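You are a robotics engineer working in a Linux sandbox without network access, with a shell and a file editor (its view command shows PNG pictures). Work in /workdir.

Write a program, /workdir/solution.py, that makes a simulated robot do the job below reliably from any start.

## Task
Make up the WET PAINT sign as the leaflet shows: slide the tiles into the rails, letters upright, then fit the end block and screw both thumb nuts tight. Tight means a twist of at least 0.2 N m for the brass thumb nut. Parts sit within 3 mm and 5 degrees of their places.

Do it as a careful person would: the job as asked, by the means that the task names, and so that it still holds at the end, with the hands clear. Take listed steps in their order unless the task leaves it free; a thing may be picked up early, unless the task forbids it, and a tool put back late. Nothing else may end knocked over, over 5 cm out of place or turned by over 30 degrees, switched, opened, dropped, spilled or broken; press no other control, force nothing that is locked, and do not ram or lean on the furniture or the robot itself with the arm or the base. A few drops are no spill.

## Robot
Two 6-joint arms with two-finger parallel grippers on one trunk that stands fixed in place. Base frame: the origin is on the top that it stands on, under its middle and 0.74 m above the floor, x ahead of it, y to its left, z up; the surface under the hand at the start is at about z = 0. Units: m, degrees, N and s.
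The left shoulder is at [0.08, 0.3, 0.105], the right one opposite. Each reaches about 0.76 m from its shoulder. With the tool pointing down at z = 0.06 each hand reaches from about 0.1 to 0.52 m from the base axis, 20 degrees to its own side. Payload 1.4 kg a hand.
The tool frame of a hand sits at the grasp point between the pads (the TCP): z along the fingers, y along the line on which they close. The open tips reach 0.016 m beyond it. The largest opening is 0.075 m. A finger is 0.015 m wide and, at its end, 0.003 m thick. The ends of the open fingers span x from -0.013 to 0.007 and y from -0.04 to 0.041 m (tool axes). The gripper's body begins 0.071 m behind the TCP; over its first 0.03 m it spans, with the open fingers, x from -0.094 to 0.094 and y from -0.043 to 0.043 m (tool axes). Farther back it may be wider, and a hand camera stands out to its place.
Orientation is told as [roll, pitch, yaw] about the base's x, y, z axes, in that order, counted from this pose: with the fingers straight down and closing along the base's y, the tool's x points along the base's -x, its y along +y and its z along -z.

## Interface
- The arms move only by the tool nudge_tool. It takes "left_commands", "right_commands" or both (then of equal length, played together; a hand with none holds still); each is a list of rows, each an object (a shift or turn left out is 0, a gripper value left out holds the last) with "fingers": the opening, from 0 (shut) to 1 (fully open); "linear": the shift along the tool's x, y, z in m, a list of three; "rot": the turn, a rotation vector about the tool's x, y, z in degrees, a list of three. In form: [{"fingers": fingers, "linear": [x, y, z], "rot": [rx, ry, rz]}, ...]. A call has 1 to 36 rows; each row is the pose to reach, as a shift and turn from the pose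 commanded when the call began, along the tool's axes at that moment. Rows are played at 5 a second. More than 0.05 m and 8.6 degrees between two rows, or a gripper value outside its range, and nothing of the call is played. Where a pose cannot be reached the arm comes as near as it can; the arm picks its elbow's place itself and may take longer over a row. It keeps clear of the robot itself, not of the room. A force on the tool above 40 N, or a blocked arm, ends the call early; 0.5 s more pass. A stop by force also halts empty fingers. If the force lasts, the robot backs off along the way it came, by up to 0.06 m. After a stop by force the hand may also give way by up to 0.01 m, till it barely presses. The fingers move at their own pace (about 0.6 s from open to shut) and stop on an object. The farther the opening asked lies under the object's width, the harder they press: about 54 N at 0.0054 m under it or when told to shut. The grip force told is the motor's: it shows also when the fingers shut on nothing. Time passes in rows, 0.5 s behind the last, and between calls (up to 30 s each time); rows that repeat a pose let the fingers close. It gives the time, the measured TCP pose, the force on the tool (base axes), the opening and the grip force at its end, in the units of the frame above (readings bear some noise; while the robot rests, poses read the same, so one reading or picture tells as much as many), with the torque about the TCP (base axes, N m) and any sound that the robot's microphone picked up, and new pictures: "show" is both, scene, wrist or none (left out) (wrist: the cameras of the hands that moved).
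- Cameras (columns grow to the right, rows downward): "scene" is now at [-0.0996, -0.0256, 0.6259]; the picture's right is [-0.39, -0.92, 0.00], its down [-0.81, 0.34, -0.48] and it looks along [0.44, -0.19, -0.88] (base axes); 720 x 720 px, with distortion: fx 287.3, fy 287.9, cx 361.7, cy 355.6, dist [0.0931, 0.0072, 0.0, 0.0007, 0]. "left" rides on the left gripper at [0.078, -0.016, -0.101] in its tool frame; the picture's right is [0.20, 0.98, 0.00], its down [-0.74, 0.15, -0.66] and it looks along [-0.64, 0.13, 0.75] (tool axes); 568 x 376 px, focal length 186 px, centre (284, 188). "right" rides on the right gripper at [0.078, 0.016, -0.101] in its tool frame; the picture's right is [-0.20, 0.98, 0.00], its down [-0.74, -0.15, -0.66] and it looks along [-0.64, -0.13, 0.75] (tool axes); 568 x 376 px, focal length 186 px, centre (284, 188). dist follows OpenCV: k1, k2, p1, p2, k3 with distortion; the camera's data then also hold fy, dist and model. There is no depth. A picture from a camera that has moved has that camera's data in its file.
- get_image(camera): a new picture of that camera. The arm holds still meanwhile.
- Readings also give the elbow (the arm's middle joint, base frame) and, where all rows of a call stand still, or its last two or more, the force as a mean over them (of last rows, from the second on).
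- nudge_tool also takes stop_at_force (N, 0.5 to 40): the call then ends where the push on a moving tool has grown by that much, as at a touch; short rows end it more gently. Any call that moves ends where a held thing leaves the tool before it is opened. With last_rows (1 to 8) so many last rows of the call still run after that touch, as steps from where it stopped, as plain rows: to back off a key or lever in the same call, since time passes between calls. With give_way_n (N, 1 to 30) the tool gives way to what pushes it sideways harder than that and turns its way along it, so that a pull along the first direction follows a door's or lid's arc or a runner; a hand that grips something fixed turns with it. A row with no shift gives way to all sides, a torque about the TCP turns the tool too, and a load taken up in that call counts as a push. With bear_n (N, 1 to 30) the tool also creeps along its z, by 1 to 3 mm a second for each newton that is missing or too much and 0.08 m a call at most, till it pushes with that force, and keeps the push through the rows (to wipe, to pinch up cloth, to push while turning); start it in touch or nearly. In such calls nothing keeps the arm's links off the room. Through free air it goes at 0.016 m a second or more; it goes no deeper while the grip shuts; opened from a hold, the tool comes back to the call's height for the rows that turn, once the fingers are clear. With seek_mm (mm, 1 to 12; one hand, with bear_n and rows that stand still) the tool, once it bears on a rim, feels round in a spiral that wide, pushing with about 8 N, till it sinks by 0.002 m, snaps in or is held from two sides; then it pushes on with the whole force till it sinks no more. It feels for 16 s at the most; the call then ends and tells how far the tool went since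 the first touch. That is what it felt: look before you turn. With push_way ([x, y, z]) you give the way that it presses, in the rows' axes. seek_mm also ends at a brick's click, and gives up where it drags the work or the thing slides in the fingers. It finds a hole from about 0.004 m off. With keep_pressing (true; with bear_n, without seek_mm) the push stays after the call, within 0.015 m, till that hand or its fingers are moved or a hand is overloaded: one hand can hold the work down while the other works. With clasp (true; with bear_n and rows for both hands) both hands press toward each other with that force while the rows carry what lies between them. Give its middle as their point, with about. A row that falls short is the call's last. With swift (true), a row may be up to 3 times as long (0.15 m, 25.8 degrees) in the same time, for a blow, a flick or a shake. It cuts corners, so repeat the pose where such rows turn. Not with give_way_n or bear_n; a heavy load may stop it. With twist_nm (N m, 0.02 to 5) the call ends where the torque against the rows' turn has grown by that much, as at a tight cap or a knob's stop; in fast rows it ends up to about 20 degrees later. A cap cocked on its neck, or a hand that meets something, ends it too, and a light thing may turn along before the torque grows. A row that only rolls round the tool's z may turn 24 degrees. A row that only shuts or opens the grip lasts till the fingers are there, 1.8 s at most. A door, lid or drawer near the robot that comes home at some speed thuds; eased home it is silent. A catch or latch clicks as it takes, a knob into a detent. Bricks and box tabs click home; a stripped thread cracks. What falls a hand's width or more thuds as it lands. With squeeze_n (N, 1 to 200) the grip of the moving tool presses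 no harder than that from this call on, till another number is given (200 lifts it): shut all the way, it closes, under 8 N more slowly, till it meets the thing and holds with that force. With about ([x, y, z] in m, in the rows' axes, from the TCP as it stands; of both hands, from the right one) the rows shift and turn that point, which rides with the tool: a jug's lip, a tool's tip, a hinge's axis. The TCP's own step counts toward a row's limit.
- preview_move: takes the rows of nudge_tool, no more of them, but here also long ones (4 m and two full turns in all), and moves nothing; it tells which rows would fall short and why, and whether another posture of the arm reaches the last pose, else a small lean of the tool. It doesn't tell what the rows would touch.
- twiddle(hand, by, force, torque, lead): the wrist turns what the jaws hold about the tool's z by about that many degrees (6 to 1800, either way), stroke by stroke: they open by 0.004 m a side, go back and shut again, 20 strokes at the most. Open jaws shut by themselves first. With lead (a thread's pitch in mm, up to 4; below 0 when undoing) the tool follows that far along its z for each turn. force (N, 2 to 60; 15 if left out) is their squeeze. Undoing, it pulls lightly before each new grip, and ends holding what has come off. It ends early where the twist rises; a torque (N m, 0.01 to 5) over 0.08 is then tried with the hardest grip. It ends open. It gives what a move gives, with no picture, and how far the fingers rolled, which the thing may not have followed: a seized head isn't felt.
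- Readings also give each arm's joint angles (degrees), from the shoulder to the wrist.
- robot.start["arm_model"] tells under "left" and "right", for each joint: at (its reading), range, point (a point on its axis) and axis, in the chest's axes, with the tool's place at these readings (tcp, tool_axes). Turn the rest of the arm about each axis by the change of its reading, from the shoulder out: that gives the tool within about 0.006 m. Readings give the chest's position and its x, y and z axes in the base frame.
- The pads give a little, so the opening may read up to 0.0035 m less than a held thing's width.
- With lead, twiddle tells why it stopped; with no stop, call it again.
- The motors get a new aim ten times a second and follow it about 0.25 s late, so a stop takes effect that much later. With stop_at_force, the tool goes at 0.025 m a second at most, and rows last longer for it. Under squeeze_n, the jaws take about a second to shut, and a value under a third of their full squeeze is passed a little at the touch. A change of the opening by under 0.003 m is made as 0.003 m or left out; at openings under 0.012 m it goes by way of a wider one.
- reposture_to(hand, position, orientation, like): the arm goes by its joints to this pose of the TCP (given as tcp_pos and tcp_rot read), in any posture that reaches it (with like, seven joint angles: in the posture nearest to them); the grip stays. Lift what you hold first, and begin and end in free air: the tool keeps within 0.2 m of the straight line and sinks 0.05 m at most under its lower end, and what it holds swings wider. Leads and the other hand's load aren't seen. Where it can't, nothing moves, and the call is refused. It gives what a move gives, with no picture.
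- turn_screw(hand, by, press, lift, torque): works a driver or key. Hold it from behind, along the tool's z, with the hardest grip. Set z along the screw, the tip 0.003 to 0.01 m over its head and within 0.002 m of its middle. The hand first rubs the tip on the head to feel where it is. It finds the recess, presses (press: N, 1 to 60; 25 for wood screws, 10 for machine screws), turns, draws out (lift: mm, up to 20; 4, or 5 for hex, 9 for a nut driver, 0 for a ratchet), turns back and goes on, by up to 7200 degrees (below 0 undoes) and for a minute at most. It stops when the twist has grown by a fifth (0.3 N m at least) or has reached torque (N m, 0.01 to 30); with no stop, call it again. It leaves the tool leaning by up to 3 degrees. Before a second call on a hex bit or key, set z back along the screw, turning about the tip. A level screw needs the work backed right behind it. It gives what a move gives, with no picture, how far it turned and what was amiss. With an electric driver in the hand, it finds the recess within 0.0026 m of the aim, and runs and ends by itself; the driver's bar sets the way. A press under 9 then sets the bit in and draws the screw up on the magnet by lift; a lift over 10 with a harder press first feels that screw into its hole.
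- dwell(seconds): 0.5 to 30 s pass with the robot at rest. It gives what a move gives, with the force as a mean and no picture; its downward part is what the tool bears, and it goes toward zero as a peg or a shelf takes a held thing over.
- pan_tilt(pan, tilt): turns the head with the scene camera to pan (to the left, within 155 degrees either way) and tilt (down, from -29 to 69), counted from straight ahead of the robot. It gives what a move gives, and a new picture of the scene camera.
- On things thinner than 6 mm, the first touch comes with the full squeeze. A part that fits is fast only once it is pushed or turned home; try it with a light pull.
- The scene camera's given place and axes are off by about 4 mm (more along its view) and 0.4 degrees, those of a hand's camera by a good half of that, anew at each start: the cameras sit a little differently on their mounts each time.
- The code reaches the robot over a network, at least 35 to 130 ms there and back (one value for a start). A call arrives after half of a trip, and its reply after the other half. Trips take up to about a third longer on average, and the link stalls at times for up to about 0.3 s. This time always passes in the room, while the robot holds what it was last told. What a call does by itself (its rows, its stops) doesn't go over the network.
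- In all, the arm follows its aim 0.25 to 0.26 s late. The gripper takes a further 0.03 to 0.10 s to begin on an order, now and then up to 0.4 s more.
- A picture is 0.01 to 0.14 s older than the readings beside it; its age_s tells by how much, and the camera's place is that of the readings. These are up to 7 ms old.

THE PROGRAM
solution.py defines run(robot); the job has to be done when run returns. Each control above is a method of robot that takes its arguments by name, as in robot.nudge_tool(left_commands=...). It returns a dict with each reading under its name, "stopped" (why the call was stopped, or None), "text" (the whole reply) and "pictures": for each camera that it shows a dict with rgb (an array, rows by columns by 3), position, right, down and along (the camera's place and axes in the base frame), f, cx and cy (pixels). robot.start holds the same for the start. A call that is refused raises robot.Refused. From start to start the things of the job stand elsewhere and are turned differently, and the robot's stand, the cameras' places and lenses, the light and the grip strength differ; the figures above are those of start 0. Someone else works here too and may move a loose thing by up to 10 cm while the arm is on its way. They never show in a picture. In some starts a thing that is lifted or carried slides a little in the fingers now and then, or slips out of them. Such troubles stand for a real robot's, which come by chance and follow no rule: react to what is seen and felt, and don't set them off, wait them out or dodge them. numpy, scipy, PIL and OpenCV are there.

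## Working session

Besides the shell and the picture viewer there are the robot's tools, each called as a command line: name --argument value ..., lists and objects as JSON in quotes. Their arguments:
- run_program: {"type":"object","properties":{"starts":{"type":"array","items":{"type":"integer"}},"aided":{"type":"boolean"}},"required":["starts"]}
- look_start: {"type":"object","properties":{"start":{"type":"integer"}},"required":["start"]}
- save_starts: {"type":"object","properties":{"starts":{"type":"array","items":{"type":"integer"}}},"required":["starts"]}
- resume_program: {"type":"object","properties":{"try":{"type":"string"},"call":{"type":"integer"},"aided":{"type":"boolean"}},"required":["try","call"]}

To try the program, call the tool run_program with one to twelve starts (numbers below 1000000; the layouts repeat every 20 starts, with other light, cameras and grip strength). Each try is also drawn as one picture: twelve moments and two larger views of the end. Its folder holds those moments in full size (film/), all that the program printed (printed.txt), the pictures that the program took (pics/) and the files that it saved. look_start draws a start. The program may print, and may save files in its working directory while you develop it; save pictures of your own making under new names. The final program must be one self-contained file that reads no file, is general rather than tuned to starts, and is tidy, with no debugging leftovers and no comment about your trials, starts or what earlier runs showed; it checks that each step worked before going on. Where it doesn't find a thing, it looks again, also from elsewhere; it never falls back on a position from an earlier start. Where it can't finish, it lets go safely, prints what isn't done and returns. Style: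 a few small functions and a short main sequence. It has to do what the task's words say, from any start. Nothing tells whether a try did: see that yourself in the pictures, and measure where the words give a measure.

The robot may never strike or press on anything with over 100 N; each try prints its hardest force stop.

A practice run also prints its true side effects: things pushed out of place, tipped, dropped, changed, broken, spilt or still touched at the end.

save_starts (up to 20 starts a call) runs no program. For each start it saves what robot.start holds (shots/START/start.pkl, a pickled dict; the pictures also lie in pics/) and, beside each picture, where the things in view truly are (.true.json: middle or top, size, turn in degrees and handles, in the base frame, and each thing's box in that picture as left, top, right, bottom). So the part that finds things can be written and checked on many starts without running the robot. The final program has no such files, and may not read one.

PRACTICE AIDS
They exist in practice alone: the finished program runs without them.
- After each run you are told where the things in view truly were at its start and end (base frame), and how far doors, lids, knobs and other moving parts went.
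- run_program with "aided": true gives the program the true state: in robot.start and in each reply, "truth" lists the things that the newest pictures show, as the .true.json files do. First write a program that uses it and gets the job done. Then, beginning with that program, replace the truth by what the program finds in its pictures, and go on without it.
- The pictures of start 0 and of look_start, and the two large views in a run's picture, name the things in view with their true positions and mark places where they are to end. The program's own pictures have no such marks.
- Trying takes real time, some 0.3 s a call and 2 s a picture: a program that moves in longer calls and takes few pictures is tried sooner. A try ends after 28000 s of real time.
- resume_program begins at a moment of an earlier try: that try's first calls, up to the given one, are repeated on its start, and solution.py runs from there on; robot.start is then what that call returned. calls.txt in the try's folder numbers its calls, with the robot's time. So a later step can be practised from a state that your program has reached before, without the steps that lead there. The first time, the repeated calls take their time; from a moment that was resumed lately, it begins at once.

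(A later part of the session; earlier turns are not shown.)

View /workdir/tmp/m0.png

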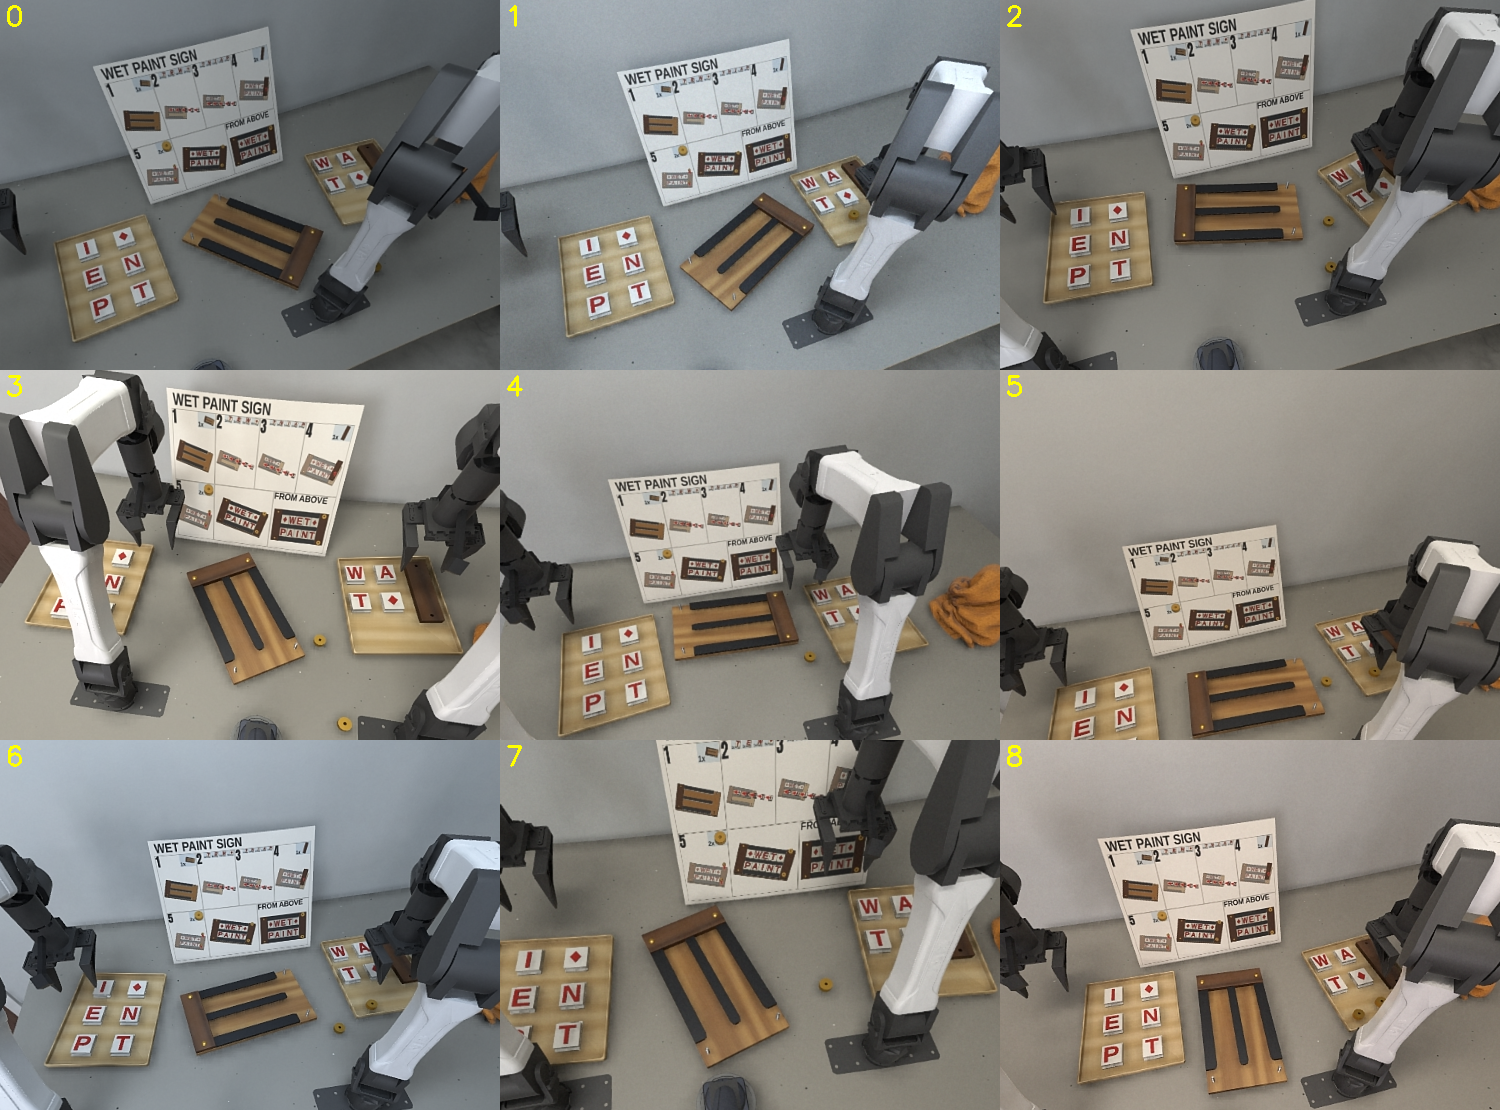

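View /workdir/tmp/l.png

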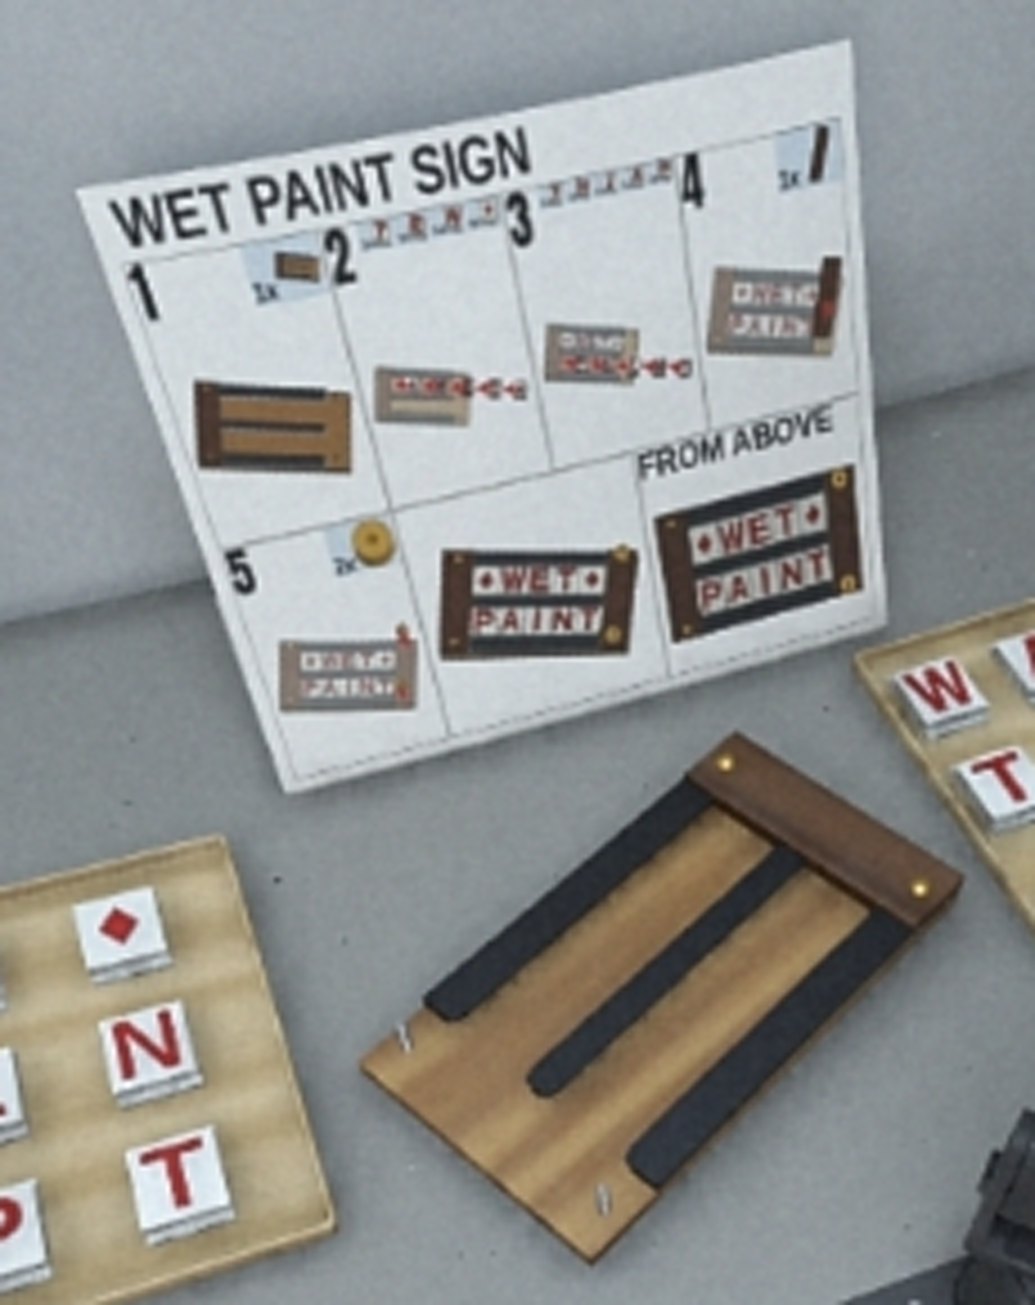

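View /workdir/tmp/m1.png

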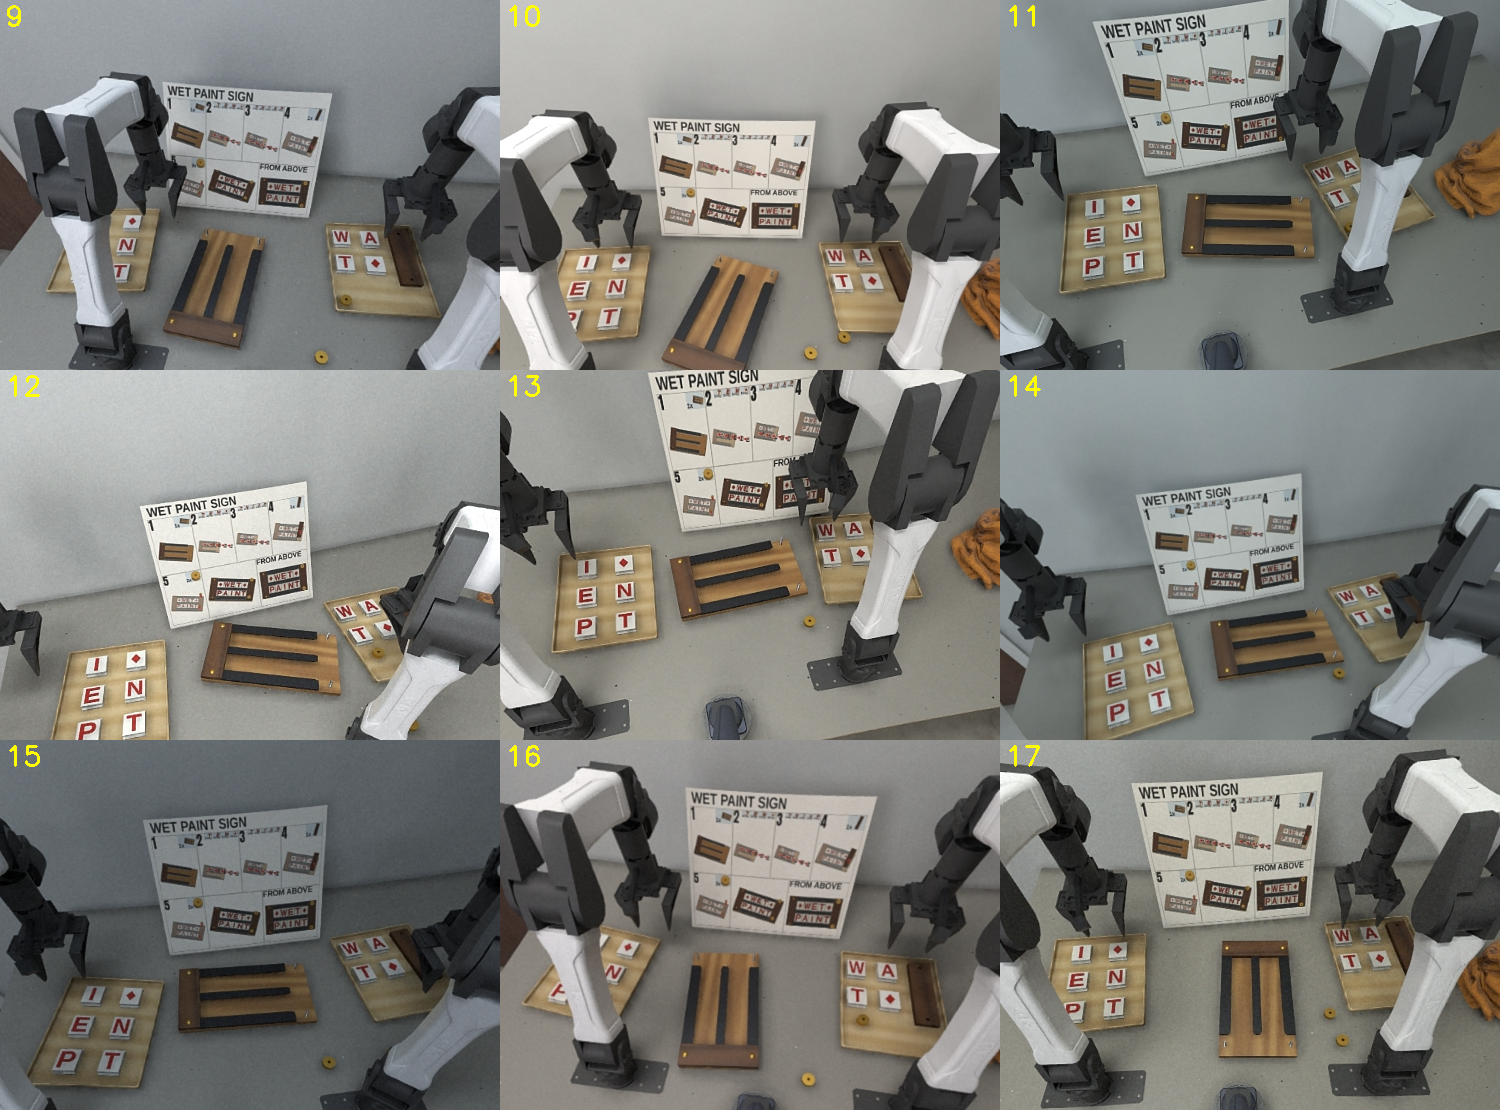

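```bash
cd /workdir; cat > tmp/tab.py <<'E'
import pickle, json, numpy as np
names=set()
for i in range(20):
    th={}
    for c in ['scene','left','right']:
        for x in json.load(open(f'shots/{i}/pics/000_{c}.true.json'))['things']:
            th[(x['name'],tuple(x['centre']))]=x
            names.add(x['name'])
    b=[x for x in th.values() if 'board' in x['name']][0]
    a=np.radians(b['yaw']); u=np.array([np.cos(a),np.sin(a)]); c=np.array(b['centre'][:2])
    e=c+u*0.135; f=c-u*0.12
    def r(p,s): return np.hypot(p[0]-0.06,p[1]-0.3*s)
    print(i,'board',b['centre'][:2],b['yaw'],'open end',e.round(2),'rL %.2f rR %.2f'%(r(e,1),r(e,-1)),'closed',f.round(2),'rL %.2f rR %.2f'%(r(f,1),r(f,-1)), 'nuts',[(x['centre'][:2],round(r(x['centre'],-1),2)) for x in th.values() if 'nut' in x['name']], [x['centre'] for x in th.values() if 'leaflet' in x['name']])
print(names)
E
python3 tmp/tab.py | sed 's/np.float64//g'
```

```text
0 board [0.305, -0.224] 41.0 open end [ 0.41 -0.14] rL 0.56 rR 0.38 closed [ 0.21 -0.3 ] rL 0.62 rR 0.15 nuts [([0.106, -0.461], (0.17)), ([0.257, -0.564], (0.33))] []
1 board [0.308, -0.21] 116.0 open end [ 0.25 -0.09] rL 0.43 rR 0.28 closed [ 0.36 -0.32] rL 0.69 rR 0.30 nuts [([0.299, -0.514], (0.32)), ([0.123, -0.431], (0.15))] []
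2 board [0.362, -0.144] -104.0 open end [ 0.33 -0.27] rL 0.63 rR 0.27 closed [ 0.39 -0.03] rL 0.47 rR 0.43 nuts [([0.27, -0.362], (0.22)), ([0.144, -0.313], (0.08))] []
3 board [0.3, 0.074] -148.0 open end [0.19 0.  ] rL 0.32 rR 0.33 closed [0.4  0.14] rL 0.38 rR 0.56 nuts [([0.253, -0.116], (0.27)), ([0.069, -0.171], (0.13))] []
4 board [0.393, -0.105] 87.0 open end [0.4  0.03] rL 0.43 rR 0.47 closed [ 0.39 -0.22] rL 0.62 rR 0.34 nuts [([0.247, -0.275], (0.19))] [[0.623, -0.082, 0.133]]
5 board [0.32, -0.156] -94.0 open end [ 0.31 -0.29] rL 0.64 rR 0.25 closed [ 0.33 -0.04] rL 0.43 rR 0.38 nuts [([0.302, -0.492], (0.31)), ([0.307, -0.357], (0.25))] []
6 board [0.333, -0.097] -81.0 open end [ 0.35 -0.23] rL 0.61 rR 0.30 closed [0.31 0.02] rL 0.38 rR 0.41 nuts [([0.233, -0.313], (0.17)), ([0.286, -0.418], (0.25))] []
7 board [0.253, -0.006] -161.0 open end [ 0.13 -0.05] rL 0.36 rR 0.26 closed [0.37 0.03] rL 0.41 rR 0.45 nuts [([0.206, -0.232], (0.16))] [[0.554, -0.183, 0.133]]
8 board [0.262, -0.098] 174.0 open end [ 0.13 -0.08] rL 0.39 rR 0.23 closed [ 0.38 -0.11] rL 0.52 rR 0.37 nuts [([0.211, -0.399], (0.18)), ([0.23, -0.47], (0.24))] []
9 board [0.279, 0.121] -5.0 open end [0.41 0.11] rL 0.40 rR 0.54 closed [0.16 0.13] rL 0.20 rR 0.44 nuts [([0.267, -0.191], (0.23)), ([0.12, -0.132], (0.18))] []
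10 board [0.261, 0.027] -21.0 open end [ 0.39 -0.02] rL 0.46 rR 0.43 closed [0.15 0.07] rL 0.25 rR 0.38 nuts [([0.152, -0.161], (0.17)), ([0.189, -0.243], (0.14))] []
11 board [0.304, -0.133] -105.0 open end [ 0.27 -0.26] rL 0.60 rR 0.21 closed [ 0.34 -0.02] rL 0.42 rR 0.39 nuts [([0.234, -0.379], (0.19))] [[0.631, -0.107, 0.133]]
12 board [0.357, -0.235] -114.0 open end [ 0.3  -0.36] rL 0.70 rR 0.25 closed [ 0.41 -0.13] rL 0.55 rR 0.39 nuts [([0.289, -0.488], (0.3)), ([0.107, -0.448], (0.16))] []
13 board [0.352, -0.094] -88.0 open end [ 0.36 -0.23] rL 0.61 rR 0.31 closed [0.35 0.03] rL 0.40 rR 0.43 nuts [([0.191, -0.237], (0.15)), ([0.264, -0.411], (0.23))] []
14 board [0.351, -0.187] -91.0 open end [ 0.35 -0.32] rL 0.69 rR 0.29 closed [ 0.35 -0.07] rL 0.47 rR 0.37 nuts [([0.165, -0.391], (0.14)), ([0.226, -0.319], (0.17))] []
15 board [0.361, -0.089] -93.0 open end [ 0.35 -0.22] rL 0.60 rR 0.30 closed [0.37 0.03] rL 0.41 rR 0.45 nuts [([0.159, -0.239], (0.12))] []
16 board [0.254, 0.107] 6.0 open end [0.39 0.12] rL 0.37 rR 0.53 closed [0.13 0.09] rL 0.22 rR 0.40 nuts [([0.256, -0.228], (0.21)), ([0.096, -0.106], (0.2))] []
17 board [0.274, -0.051] 178.0 open end [ 0.14 -0.05] rL 0.36 rR 0.27 closed [ 0.39 -0.06] rL 0.49 rR 0.41 nuts [([0.147, -0.241], (0.11)), ([0.217, -0.225], (0.17))] []
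18 board [0.304, -0.09] -177.0 open end [ 0.17 -0.1 ] rL 0.41 rR 0.23 closed [ 0.42 -0.08] rL 0.53 rR 0.42 nuts [([0.198, -0.237], (0.15))] [[0.629, -0.146, 0.133]]
19 board [0.263, -0.023] -27.0 open end [ 0.38 -0.08] rL 0.50 rR 0.39 closed [0.16 0.03] rL 0.29 rR 0.35 nuts [([0.247, -0.224], (0.2)), ([0.247, -0.317], (0.19))] []
{'end block', 'orange t-shirt', 'letter t tile', 'railed sign board', 'letter p tile', 'letter e tile', 'letter n tile', 'letter w tile', 'letter i tile', 'diamond tile', 'end block tray', 'tile tray', 'wet paint sign leaflet', 'letter a tile', 'brass thumb nut'}
```

```bash
cd /workdir; cat > tmp/cams.py <<'E'
import pickle, numpy as np
from scipy.spatial.transform import Rotation as Ro
np.set_printoptions(precision=4,suppress=True,linewidth=200)
for i in range(0,20,2):
    s=pickle.load(open(f'shots/{i}/start.pkl','rb'))
    p=s['pictures']['scene']; print(i,'scene',p['f'],p['cx'],p['cy'],p.get('fy'),p.get('dist'),p['rgb'].shape, end=' | ')
    for h in ['left','right']:
        p=s['pictures'][h]
        R=Ro.from_euler('xyz',s[h+'_tcp_rot'],degrees=True).as_matrix()@np.diag([-1,1,-1])
        print(h,p['f'],p['cx'],p['cy'],p.get('dist'),R.T@(p['position']-s[h+'_tcp_pos']),R.T@p['along'],end=' ')
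    print()
E
python3 tmp/cams.py
cat > solution.py <<'E'
import numpy as np, pickle
from scipy.spatial.transform import Rotation as Ro
np.set_printoptions(precision=4,suppress=True,linewidth=200)
R0=np.diag([-1.,1,-1])
LOG=[]
def rot(rpy): return Ro.from_euler('xyz',rpy,degrees=True).as_matrix()@R0
class Arm:
    def __init__(s,robot,h):
        s.r=robot; s.h=h; s.last=robot.start
    def pose(s): return np.array(s.last[s.h+'_tcp_pos']),rot(s.last[s.h+'_tcp_rot'])
    def go(s,p,R,show=None,fingers=None,hold=1,**kw):
        p0,Rc=s.pose()
        d=Rc.T@(np.array(p)-p0); w=Ro.from_matrix(Rc.T@R).as_rotvec(degrees=True)
        n=int(max(1,np.ceil(np.linalg.norm(d)/0.03),np.ceil(np.linalg.norm(w)/8)))
        rows=[dict(linear=list(d*k/n),rot=list(w*k/n)) for k in list(range(1,n+1))+[n]*hold]
        if fingers is not None:
            for r in rows: r['fingers']=fingers
        if show: kw['show']=show
        s.last=s.r.nudge_tool(**{s.h+'_commands':rows},**kw)
        p1,R1=s.pose()
        print(s.h,'err',(p1-p)*1000,Ro.from_matrix(R1@R.T).as_rotvec(degrees=True).round(1),s.last['stopped'],s.last[s.h+'_contact_force'],s.last['time'])
        if show: LOG.append((s.h,s.last))
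        return s.last
def run(robot):
    L=Arm(robot,'left'); Rr=Arm(robot,'right')
    T=robot.start['truth']
    b=[x for x in T if 'board' in x['name']][0]
    c=np.array(b['centre']); a=np.radians(b['yaw']); u=np.array([np.cos(a),np.sin(a),0])
    e=c+u*0.13
    for dz,pitch,yaw,off in [(0.15,0,32,0),(0.09,0,32,0),(0.05,0,32,0),(0.06,0,80,0),(0.06,0,120,0),(0.12,25,60,0.0),(0.06,-30,32,-0.01)]:
        p=e+u*off; p[2]=dz
        R=Ro.from_euler('z',yaw,degrees=True).as_matrix()@rot([0,pitch,0])
        Rr.go(p,R); r=Rr.go(p,R,show='wrist')
    print(r['text'])
    print([k for k in r])
    blk=[x for x in T if x['name']=='end block'][0]
    for p,yaw in [([0.3,-0.15,0.12],0),([0.38,-0.3,0.12],0),([0.38,-0.3,0.05],0),([0.41,-0.354,0.06],9),([0.41,-0.3,0.06],-80),([0.26,-0.116,0.05],20)]:
        Rr.go(p,rot([0,0,yaw])); r=Rr.go(p,rot([0,0,yaw]),show='wrist')
    r=robot.pan_tilt(pan=0,tilt=65); LOG.append(('scene',r))
    pickle.dump(LOG,open('log.pkl','wb'))
E
```

```text
0 scene 287.3 361.7 355.6 287.9 [0.0931 0.0072 0.     0.0007 0.    ] (720, 720, 3) | left 185.9 284.0 188.0 None [ 0.0755 -0.0168 -0.1002] [-0.6432  0.1338  0.7538] right 185.9 284.0 188.0 None [ 0.0776  0.0153 -0.0989] [-0.6428 -0.1336  0.7544] 
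2 scene 287.3 361.7 355.6 287.8 [0.0931 0.0072 0.     0.0007 0.    ] (720, 720, 3) | left 185.9 284.0 188.0 None [ 0.0789 -0.0174 -0.1006] [-0.6433  0.1322  0.7542] right 185.9 284.0 188.0 None [ 0.0792  0.0163 -0.0994] [-0.6434 -0.134   0.7536] 
4 scene 288.0 361.7 355.6 288.5 [0.0931 0.0072 0.     0.0007 0.    ] (720, 720, 3) | left 185.9 284.0 188.0 None [ 0.0767 -0.0169 -0.1004] [-0.6429  0.1317  0.7546] right 185.9 284.0 188.0 None [ 0.078   0.0153 -0.0995] [-0.6428 -0.1339  0.7543] 
6 scene 285.5 361.7 355.6 286.1 [0.0931 0.0072 0.     0.0007 0.    ] (720, 720, 3) | left 185.9 284.0 188.0 None [ 0.0763 -0.0168 -0.1007] [-0.643   0.1321  0.7544] right 185.9 284.0 188.0 None [ 0.0779  0.0155 -0.0993] [-0.6424 -0.1339  0.7545] 
8 scene 286.5 361.7 355.6 287.1 [0.0931 0.0072 0.     0.0007 0.    ] (720, 720, 3) | left 185.9 284.0 188.0 None [ 0.0764 -0.0181 -0.1001] [-0.6425  0.1353  0.7542] right 185.9 284.0 188.0 None [ 0.0789  0.0152 -0.0989] [-0.6424 -0.1314  0.7551] 
10 scene 287.0 361.7 355.6 287.6 [0.0931 0.0072 0.     0.0007 0.    ] (720, 720, 3) | left 185.9 284.0 188.0 None [ 0.0764 -0.0164 -0.1004] [-0.6437  0.1326  0.7537] right 185.9 284.0 188.0 None [ 0.0778  0.0153 -0.0991] [-0.6431 -0.1328  0.7541] 
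12 scene 319.4 361.7 355.6 319.9 [0.0931 0.0072 0.     0.0007 0.    ] (720, 720, 3) | left 185.9 284.0 188.0 None [ 0.076  -0.0159 -0.1002] [-0.6423  0.1339  0.7547] right 185.9 284.0 188.0 None [ 0.0777  0.0155 -0.0992] [-0.643  -0.1338  0.7541] 
14 scene 285.9 361.7 355.6 286.4 [0.0931 0.0072 0.     0.0007 0.    ] (720, 720, 3) | left 185.9 284.0 188.0 None [ 0.0765 -0.0172 -0.1005] [-0.6422  0.1338  0.7546] right 185.9 284.0 188.0 None [ 0.0785  0.0155 -0.0994] [-0.6423 -0.1326  0.7549] 
16 scene 286.8 361.7 355.6 287.3 [0.0931 0.0072 0.     0.0007 0.    ] (720, 720, 3) | left 185.9 284.0 188.0 None [ 0.0792 -0.0178 -0.1003] [-0.6441  0.1344  0.7531] right 185.9 284.0 188.0 None [ 0.0791  0.0166 -0.0992] [-0.6432 -0.1326  0.7541] 
18 scene 299.8 361.7 355.6 300.4 [0.0931 0.0072 0.     0.0007 0.    ] (720, 720, 3) | left 185.9 284.0 188.0 None [ 0.0758 -0.0155 -0.1001] [-0.6424  0.133   0.7548] right 185.9 284.0 188.0 None [ 0.0776  0.0153 -0.0991] [-0.6424 -0.1336  0.7547] 
```

run_program --starts '[3]' --aided true

```text
start 3: the program ran to its end; ended at 42 s after 27 calls; force stops 0; side effects: none; picture: runs/003_start3/film.png
truly, at the start (base frame, m): railed sign board middle [0.3, 0.074, 0.019], turned -148.0 degrees; diamond tile middle [0.424, 0.416, 0.011], turned -88.0 degrees; letter w tile middle [0.46, -0.195, 0.011], turned -81.0 degrees; letter e tile middle [0.335, 0.503, 0.011], turned -88.0 degrees; letter t tile middle [0.252, 0.411, 0.011], turned -88.0 degrees; diamond tile middle [0.387, -0.282, 0.011], turned -81.0 degrees; letter p tile middle [0.249, 0.501, 0.011], turned -88.0 degrees; letter a tile middle [0.472, -0.269, 0.011], turned -81.0 degrees; letter i tile middle [0.421, 0.506, 0.011], turned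 -88.0 degrees; letter n tile middle [0.338, 0.413, 0.011], turned -88.0 degrees; letter t tile middle [0.375, -0.208, 0.011], turned -81.0 degrees; end block middle [0.428, -0.354, 0.01], turned -81.0 degrees; brass thumb nut middle [0.253, -0.116, 0.007], turned 81.0 degrees; brass thumb nut middle [0.069, -0.171, 0.007], turned -136.0 degrees; end block tray middle [0.387, -0.285, 0.007], turned -81.0 degrees; tile tray middle [0.336, 0.458, 0.007], turned -88.0 degrees
truly, at the end (base frame, m): railed sign board middle [0.3, 0.074, 0.019], turned -148.0 degrees; diamond tile middle [0.424, 0.416, 0.011], turned -88.0 degrees; letter w tile middle [0.46, -0.195, 0.011], turned -81.0 degrees; letter e tile middle [0.335, 0.503, 0.011], turned -88.0 degrees; letter t tile middle [0.252, 0.411, 0.011], turned -88.0 degrees; diamond tile middle [0.387, -0.282, 0.011], turned -81.0 degrees; letter p tile middle [0.249, 0.501, 0.011], turned -88.0 degrees; letter a tile middle [0.472, -0.269, 0.011], turned -81.0 degrees; letter i tile middle [0.421, 0.506, 0.011], turned -88.0 degrees; letter n tile middle [0.338, 0.413, 0.011], turned -88.0 degrees; letter t tile middle [0.375, -0.208, 0.011], turned -81.0 degrees; end block middle [0.428, -0.354, 0.01], turned -81.0 degrees; brass thumb nut middle [0.253, -0.116, 0.007], turned 81.0 degrees; brass thumb nut middle [0.069, -0.171, 0.007], turned -136.0 degrees; tile tray middle [0.336, 0.458, 0.007], turned -88.0 degrees; end block tray middle [0.387, -0.285, 0.007], turned -81.0 degrees
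.1
right err [-0.1537 -0.3105 -1.4   ] [-0.4  0.2 -0.1] None [0.2, 0.4, -1.3] 15.1
right err [ -2.1537  -0.2105 -27.5   ] [13.4 -0.5 29.7] None [-2.4, -9.0, -3.0] 16.8
right err [ -2.0537  -1.0105 -27.6   ] [13.2 -0.5 28.5] None [-1.6, -4.4, -1.0] 17.6
right err [ 0.7658  0.8903 -1.3   ] [-0.2  0.6 -0.1] None [1.1, -2.5, -1.3] 20.2
right err [ 0.0658 -0.9097  0.    ] [ 0.1 -0.   0.2] None [-0.2, 1.4, -0.9] 21.2
time: 21.2
left_tcp_pos: [0.4002, 0.296, 0.1085]
left_tcp_rot: [-0.3, 0.5, 0.0]
left_contact_force: [0.9, -1.0, 0.9]
left_wrist_torque: [0.01, -0.01, 0.0]
left_grip_width: 0.075
left_grip_force: 0.2
left_joint angles: [0.5, 25.6, 0.0, 77.0, 78.0, 89.7, 0.5]
left_elbow: [0.194, 0.299, 0.3428]
right_tcp_pos: [0.1983, 0.0095, 0.06]
right_tcp_rot: [0.1, -30.1, 32.1]
right_contact_force: [-0.2, 1.4, -0.9]
right_wrist_torque: [-0.01, -0.01, 0.04]
right_grip_width: 0.075
right_grip_force: 0.0
right_joint angles: [70.7, 2.4, 0.0, 118.8, 34.3, 108.2, 34.7]
right_elbow: [0.07, -0.271, 0.3689]
right joints allow a turn about the tool's z of: [80.0, -160.0]
chest position: [0.0001, 0.0001, 0.1049]
chest axes: [[1.0, 0.0, 0.0], [0.0, 1.0, 0.0], [0.0, 0.0, 1.0]]
head pan, tilt: [8.7, 63.5]
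['stopped', 'text', 'time', 'left_tcp_pos', 'left_tcp_rot', 'left_contact_force', 'left_wrist_torque', 'left_grip_width', 'left_grip_force', 'left_joint angles', 'left_elbow', 'right_tcp_pos', 'right_tcp_rot', 'right_contact_force', 'right_wrist_torque', 'right_grip_width', 'right_grip_force', 'right_joint angles', 'right_elbow', "right joints allow a turn about the tool's z of", 'chest position', 'chest axes', 'head pan, tilt', 'truth', 'pictures']
right err [-2.6 -1.   0.4] [-0.1 -0.6 -0.6] None [-2.3, -0.5, -1.2] 23.4
right err [0.8 1.1 0.2] [ 0.  -0.3  0.3] None [-1.3, -0.3, -1.1] 24.4
right err [-0.6 -1.  -1.9] [-0.5  0.4 -0.1] None [-2.1, 0.4, 0.0] 26.4
right err [ 0.6  0.6 -0.4] [ 0.1  0.2 -0.1] None [-1.0, 0.2, 0.0] 27.4
right err [0.6 1.  4.7] [ 0.1 -0.2 -0.1] None [0.8, -0.2, 0.1] 28.8
right err [ 0.   0.4 -0.3] [ 0.1 -0.3 -0.1] None [0.2, -0.2, -0.1] 29.9
right err [ 0.2  1.3 -2.9] [0.3 0.5 0.3] None [-1.6, 0.5, -0.1] 31.3
right err [ 0.2  0.8 -2.5] [0.1 0.3 0.3] None [1.8, 0.4, 0.9] 32.3
right err [ 0.4 -4.4  0.9] [-0.1 -0.2 -0.4] None [6.6, -0.1, 1.5] 35.7
right err [-0.3  1.   0.2] [-0.1 -0.1  0.2] None [-0.1, -0.1, -0.5] 36.8
right err [0.3 0.  1.1] [-0.1 -0.  -0.4] None [0.2, 0.6, 0.9] 40.2
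right err [-0.2  1.   0.9] [-0.1  0.1  0. ] None [-1.3, -0.3, 0.2] 41.2
```

```bash
cd /workdir; ls runs/003_start3 runs/003_start3/pics; head -c 1500 runs/003_start3/calls.txt; head -12 runs/003_start3/printed.txt; cat > tmp/v.py <<'E'
import pickle, cv2, numpy as np, sys
L=pickle.load(open(sys.argv[1],'rb'))
idx=[int(a) for a in sys.argv[4:]]
sc=float(sys.argv[2]); nc=int(sys.argv[3])
ims=[]
for i in idx:
    h,r=L[i]; im=r['pictures'][h]['rgb'][:,:,::-1].copy()
    im=cv2.resize(im,None,fx=sc,fy=sc,interpolation=cv2.INTER_CUBIC); cv2.putText(im,str(i),(5,25),0,0.9,(0,255,255),2); ims.append(im)
while len(ims)%nc: ims.append(ims[0]*0)
cv2.imwrite('tmp/v.png',np.vstack([np.hstack(ims[k:k+nc]) for k in range(0,len(ims),nc)]))
E
python3 tmp/v.py runs/003_start3/log.pkl 1 3 0 1 2 3 4 5 6 7 8 9 10 11
```

```text
runs/003_start3:
calls.txt
film
film.png
log.pkl
pics
printed.txt
solution.py

runs/003_start3/pics:
000_left.json
000_left.png
000_right.json
000_right.png
000_scene.json
000_scene.png
002_right.json
002_right.png
005_right.json
005_right.png
007_right.json
007_right.png
010_right.json
010_right.png
012_right.json
012_right.png
015_right.json
015_right.png
017_right.json
017_right.png
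020_right.json
020_right.png
022_right.json
022_right.png
025_right.json
025_right.png
027_right.json
027_right.png
030_right.json
030_right.png
032_right.json
032_right.png
034_scene.json
034_scene.png
1 3.4 s nudge_tool
2 4.4 s nudge_tool
3 5.8 s nudge_tool
4 6.8 s nudge_tool
5 8.1 s nudge_tool
6 9.1 s nudge_tool
7 11.2 s nudge_tool
8 12.3 s nudge_tool
9 14.1 s nudge_tool
10 15.1 s nudge_tool
11 16.8 s nudge_tool
12 17.6 s nudge_tool
13 20.2 s nudge_tool
14 21.2 s nudge_tool
15 23.4 s nudge_tool
16 24.4 s nudge_tool
17 26.4 s nudge_tool
18 27.4 s nudge_tool
19 28.8 s nudge_tool
20 29.9 s nudge_tool
21 31.3 s nudge_tool
22 32.3 s nudge_tool
23 35.7 s nudge_tool
24 36.8 s nudge_tool
25 40.2 s nudge_tool
26 41.2 s nudge_tool
27 42.4 s pan_tilt
right err [ 0.3463 -1.1105 -0.3   ] [ 0.4 -0.1 -0.3] None [-1.0, -1.8, -2.3] 3.4
right err [ 0.2463 -0.5105  1.4   ] [0.1 0.1 0. ] None [0.8, 1.0, 0.4] 4.4
right err [-0.5537  2.2895  1.4   ] [-0.1  0.1  0. ] None [0.4, 1.0, 0.6] 5.8
right err [-1.0537 -0.0105 -3.7   ] [-0.5  0.4 -0.1] None [-2.0, -2.7, -1.6] 6.8
right err [0.6463 1.5895 4.4   ] [ 0.2 -0.2  0.1] None [0.2, 0.6, 0.4] 8.1
right err [-0.2537 -0.4105 -1.5   ] [-0.  -0.1  0.1] None [0.0, 0.4, 0.5] 9.1
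right err [ 3.2463 -2.3105 -2.    ] [-0.  -0.1 -0.3] None [2.0, 4.9, 1.2] 11.2
right err [-0.3537 -0.6105 -0.2   ] [-0.  -0.2  0.3] None [-0.7, -3.1, -1.7] 12.3
right err [-0.4537 -0.1105 -1.6   ] [-0.3  0.2 -0.1] None [-0.4, -2.5, -1.5] 14.1
right err [-0.1537 -0.3105 -1.4   ] [-0.4  0.2 -0.1] None [0.2, 0.4, -1.3] 15.1
right err [ -2.1537  -0.2105 -27.5   ] [13.4 -0.5 29.7] None [-2.4, -9.0, -3.0] 16.8
right err [ -2.0537  -1.0105 -27.6   ] [13.2 -0.5 28.5] None [-1.6, -4.4, -1.0] 17.6
```

View /workdir/tmp/v.png

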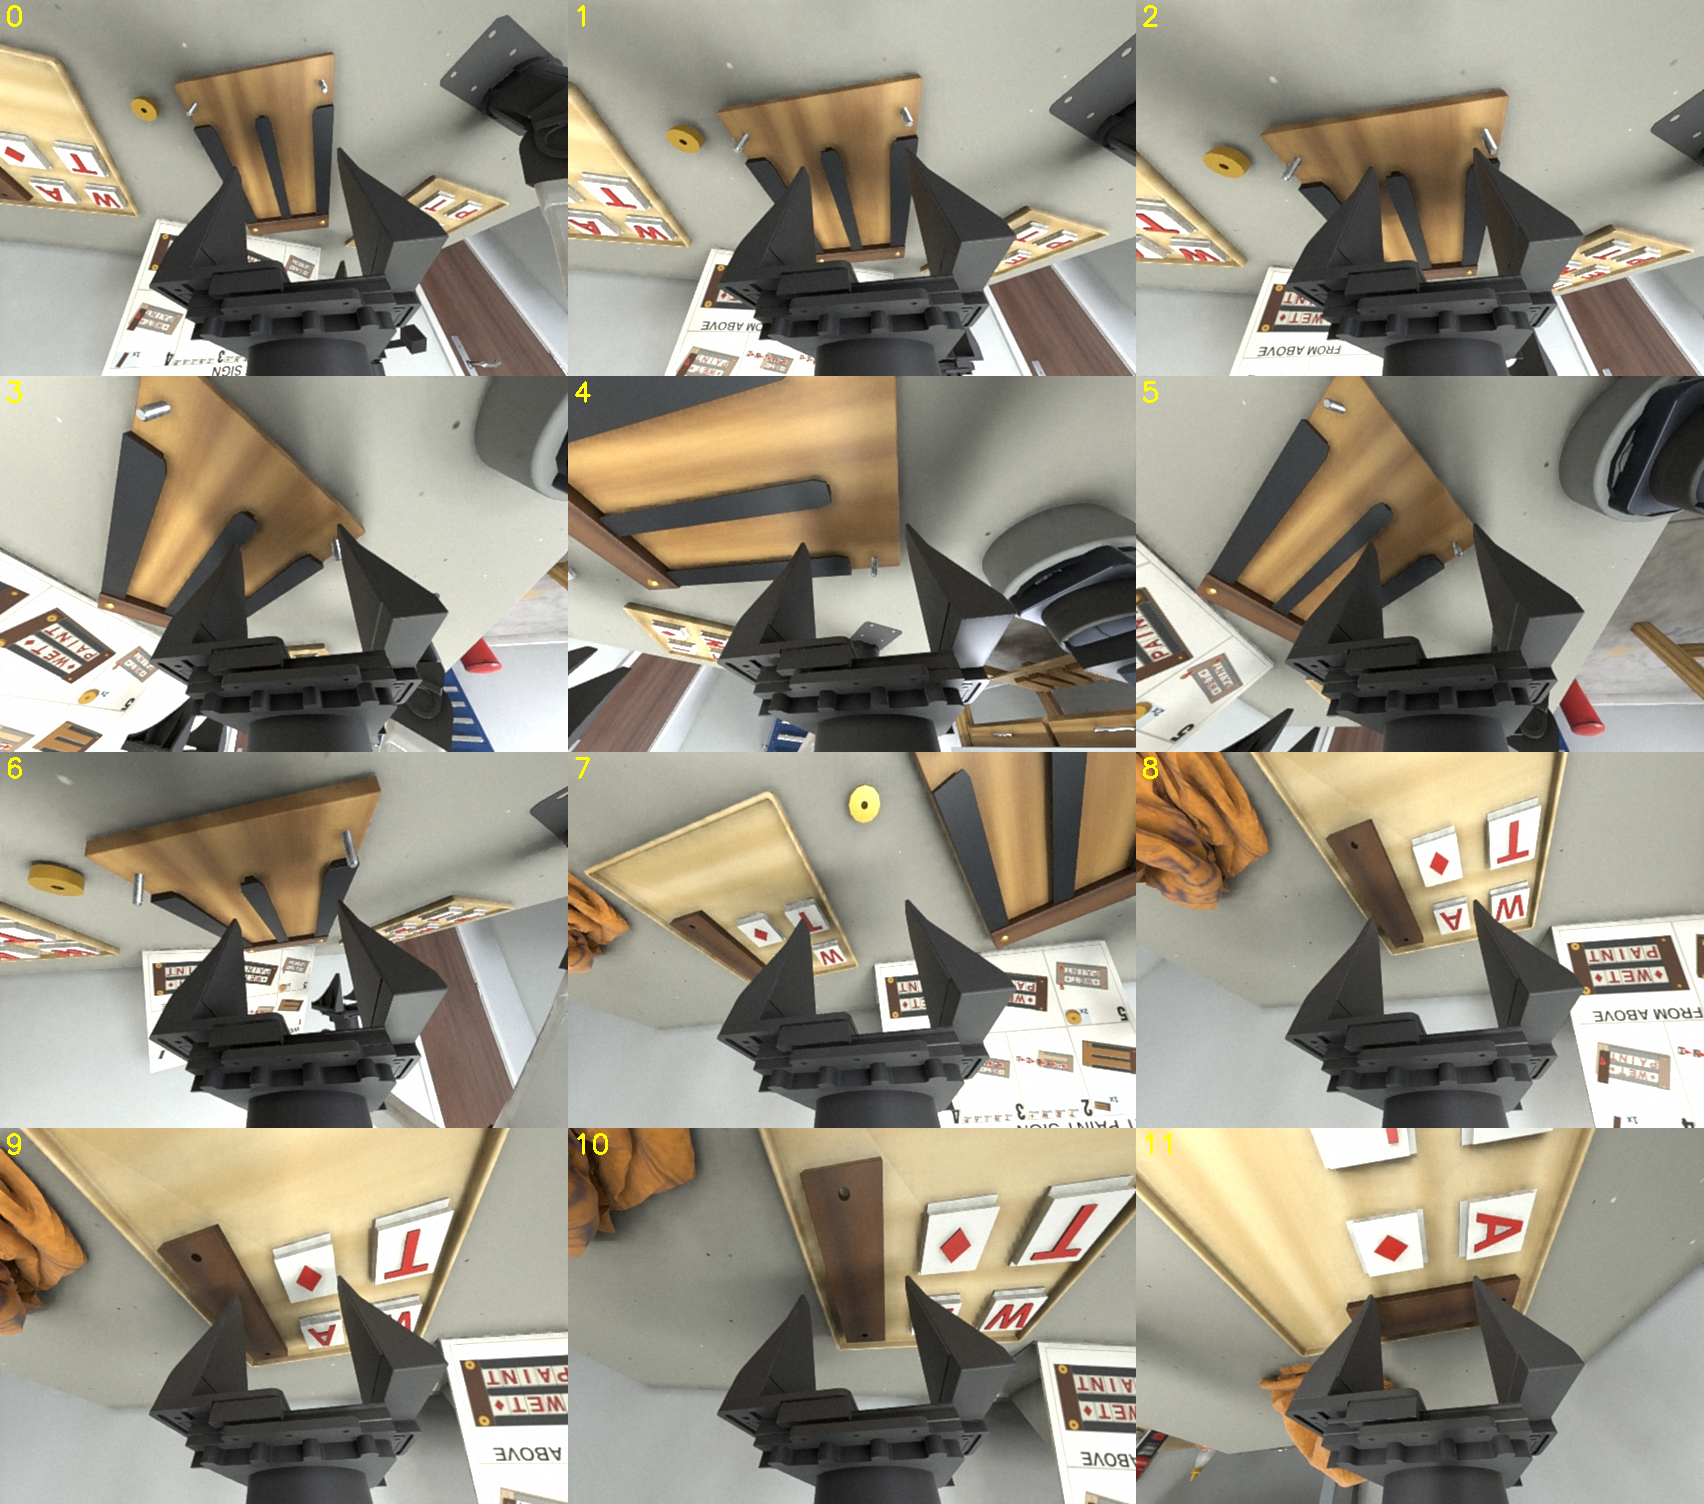

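```bash
cd /workdir; cat > tmp/crop.py <<'E'
import pickle, cv2, numpy as np, sys
# usage: log scale ncol i:x0,y0,w,h ...
L=pickle.load(open(sys.argv[1],'rb'))
sc=float(sys.argv[2]); nc=int(sys.argv[3]); g=1
ims=[]
for a in sys.argv[4:]:
    if a.startswith('g'): g=float(a[1:]); continue
    i,b=a.split(':'); x,y,w,hh=map(int,b.split(','))
    h,r=L[int(i)]; im=r['pictures'][h]['rgb'][y:y+hh,x:x+w,::-1].copy()
    im=(255*(im/255.)**g).astype(np.uint8)
    im=cv2.resize(im,None,fx=sc,fy=sc,interpolation=cv2.INTER_CUBIC)
    for k in range((x+19)//20*20,x+w,20): cv2.line(im,(int((k-x+.5)*sc),0),(int((k-x+.5)*sc),8),(255,255,0)); cv2.putText(im,str(k),(int((k-x+.5)*sc)-12,20),0,0.4,(255,255,0))
    for k in range((y+19)//20*20,y+hh,20): cv2.line(im,(0,int((k-y+.5)*sc)),(8,int((k-y+.5)*sc)),(255,255,0)); cv2.putText(im,str(k),(9,int((k-y+.5)*sc)+4),0,0.4,(255,255,0))
    ims.append(im)
while len(ims)%nc: ims.append(ims[0]*0)
cv2.imwrite('tmp/v.png',np.vstack([np.hstack(ims[k:k+nc]) for k in range(0,len(ims),nc)]))
E
python3 tmp/crop.py runs/003_start3/log.pkl 5 1 g0.6 6:75,10,320,190 g1.6 10:225,15,320,130
```

```text
(no output)
```

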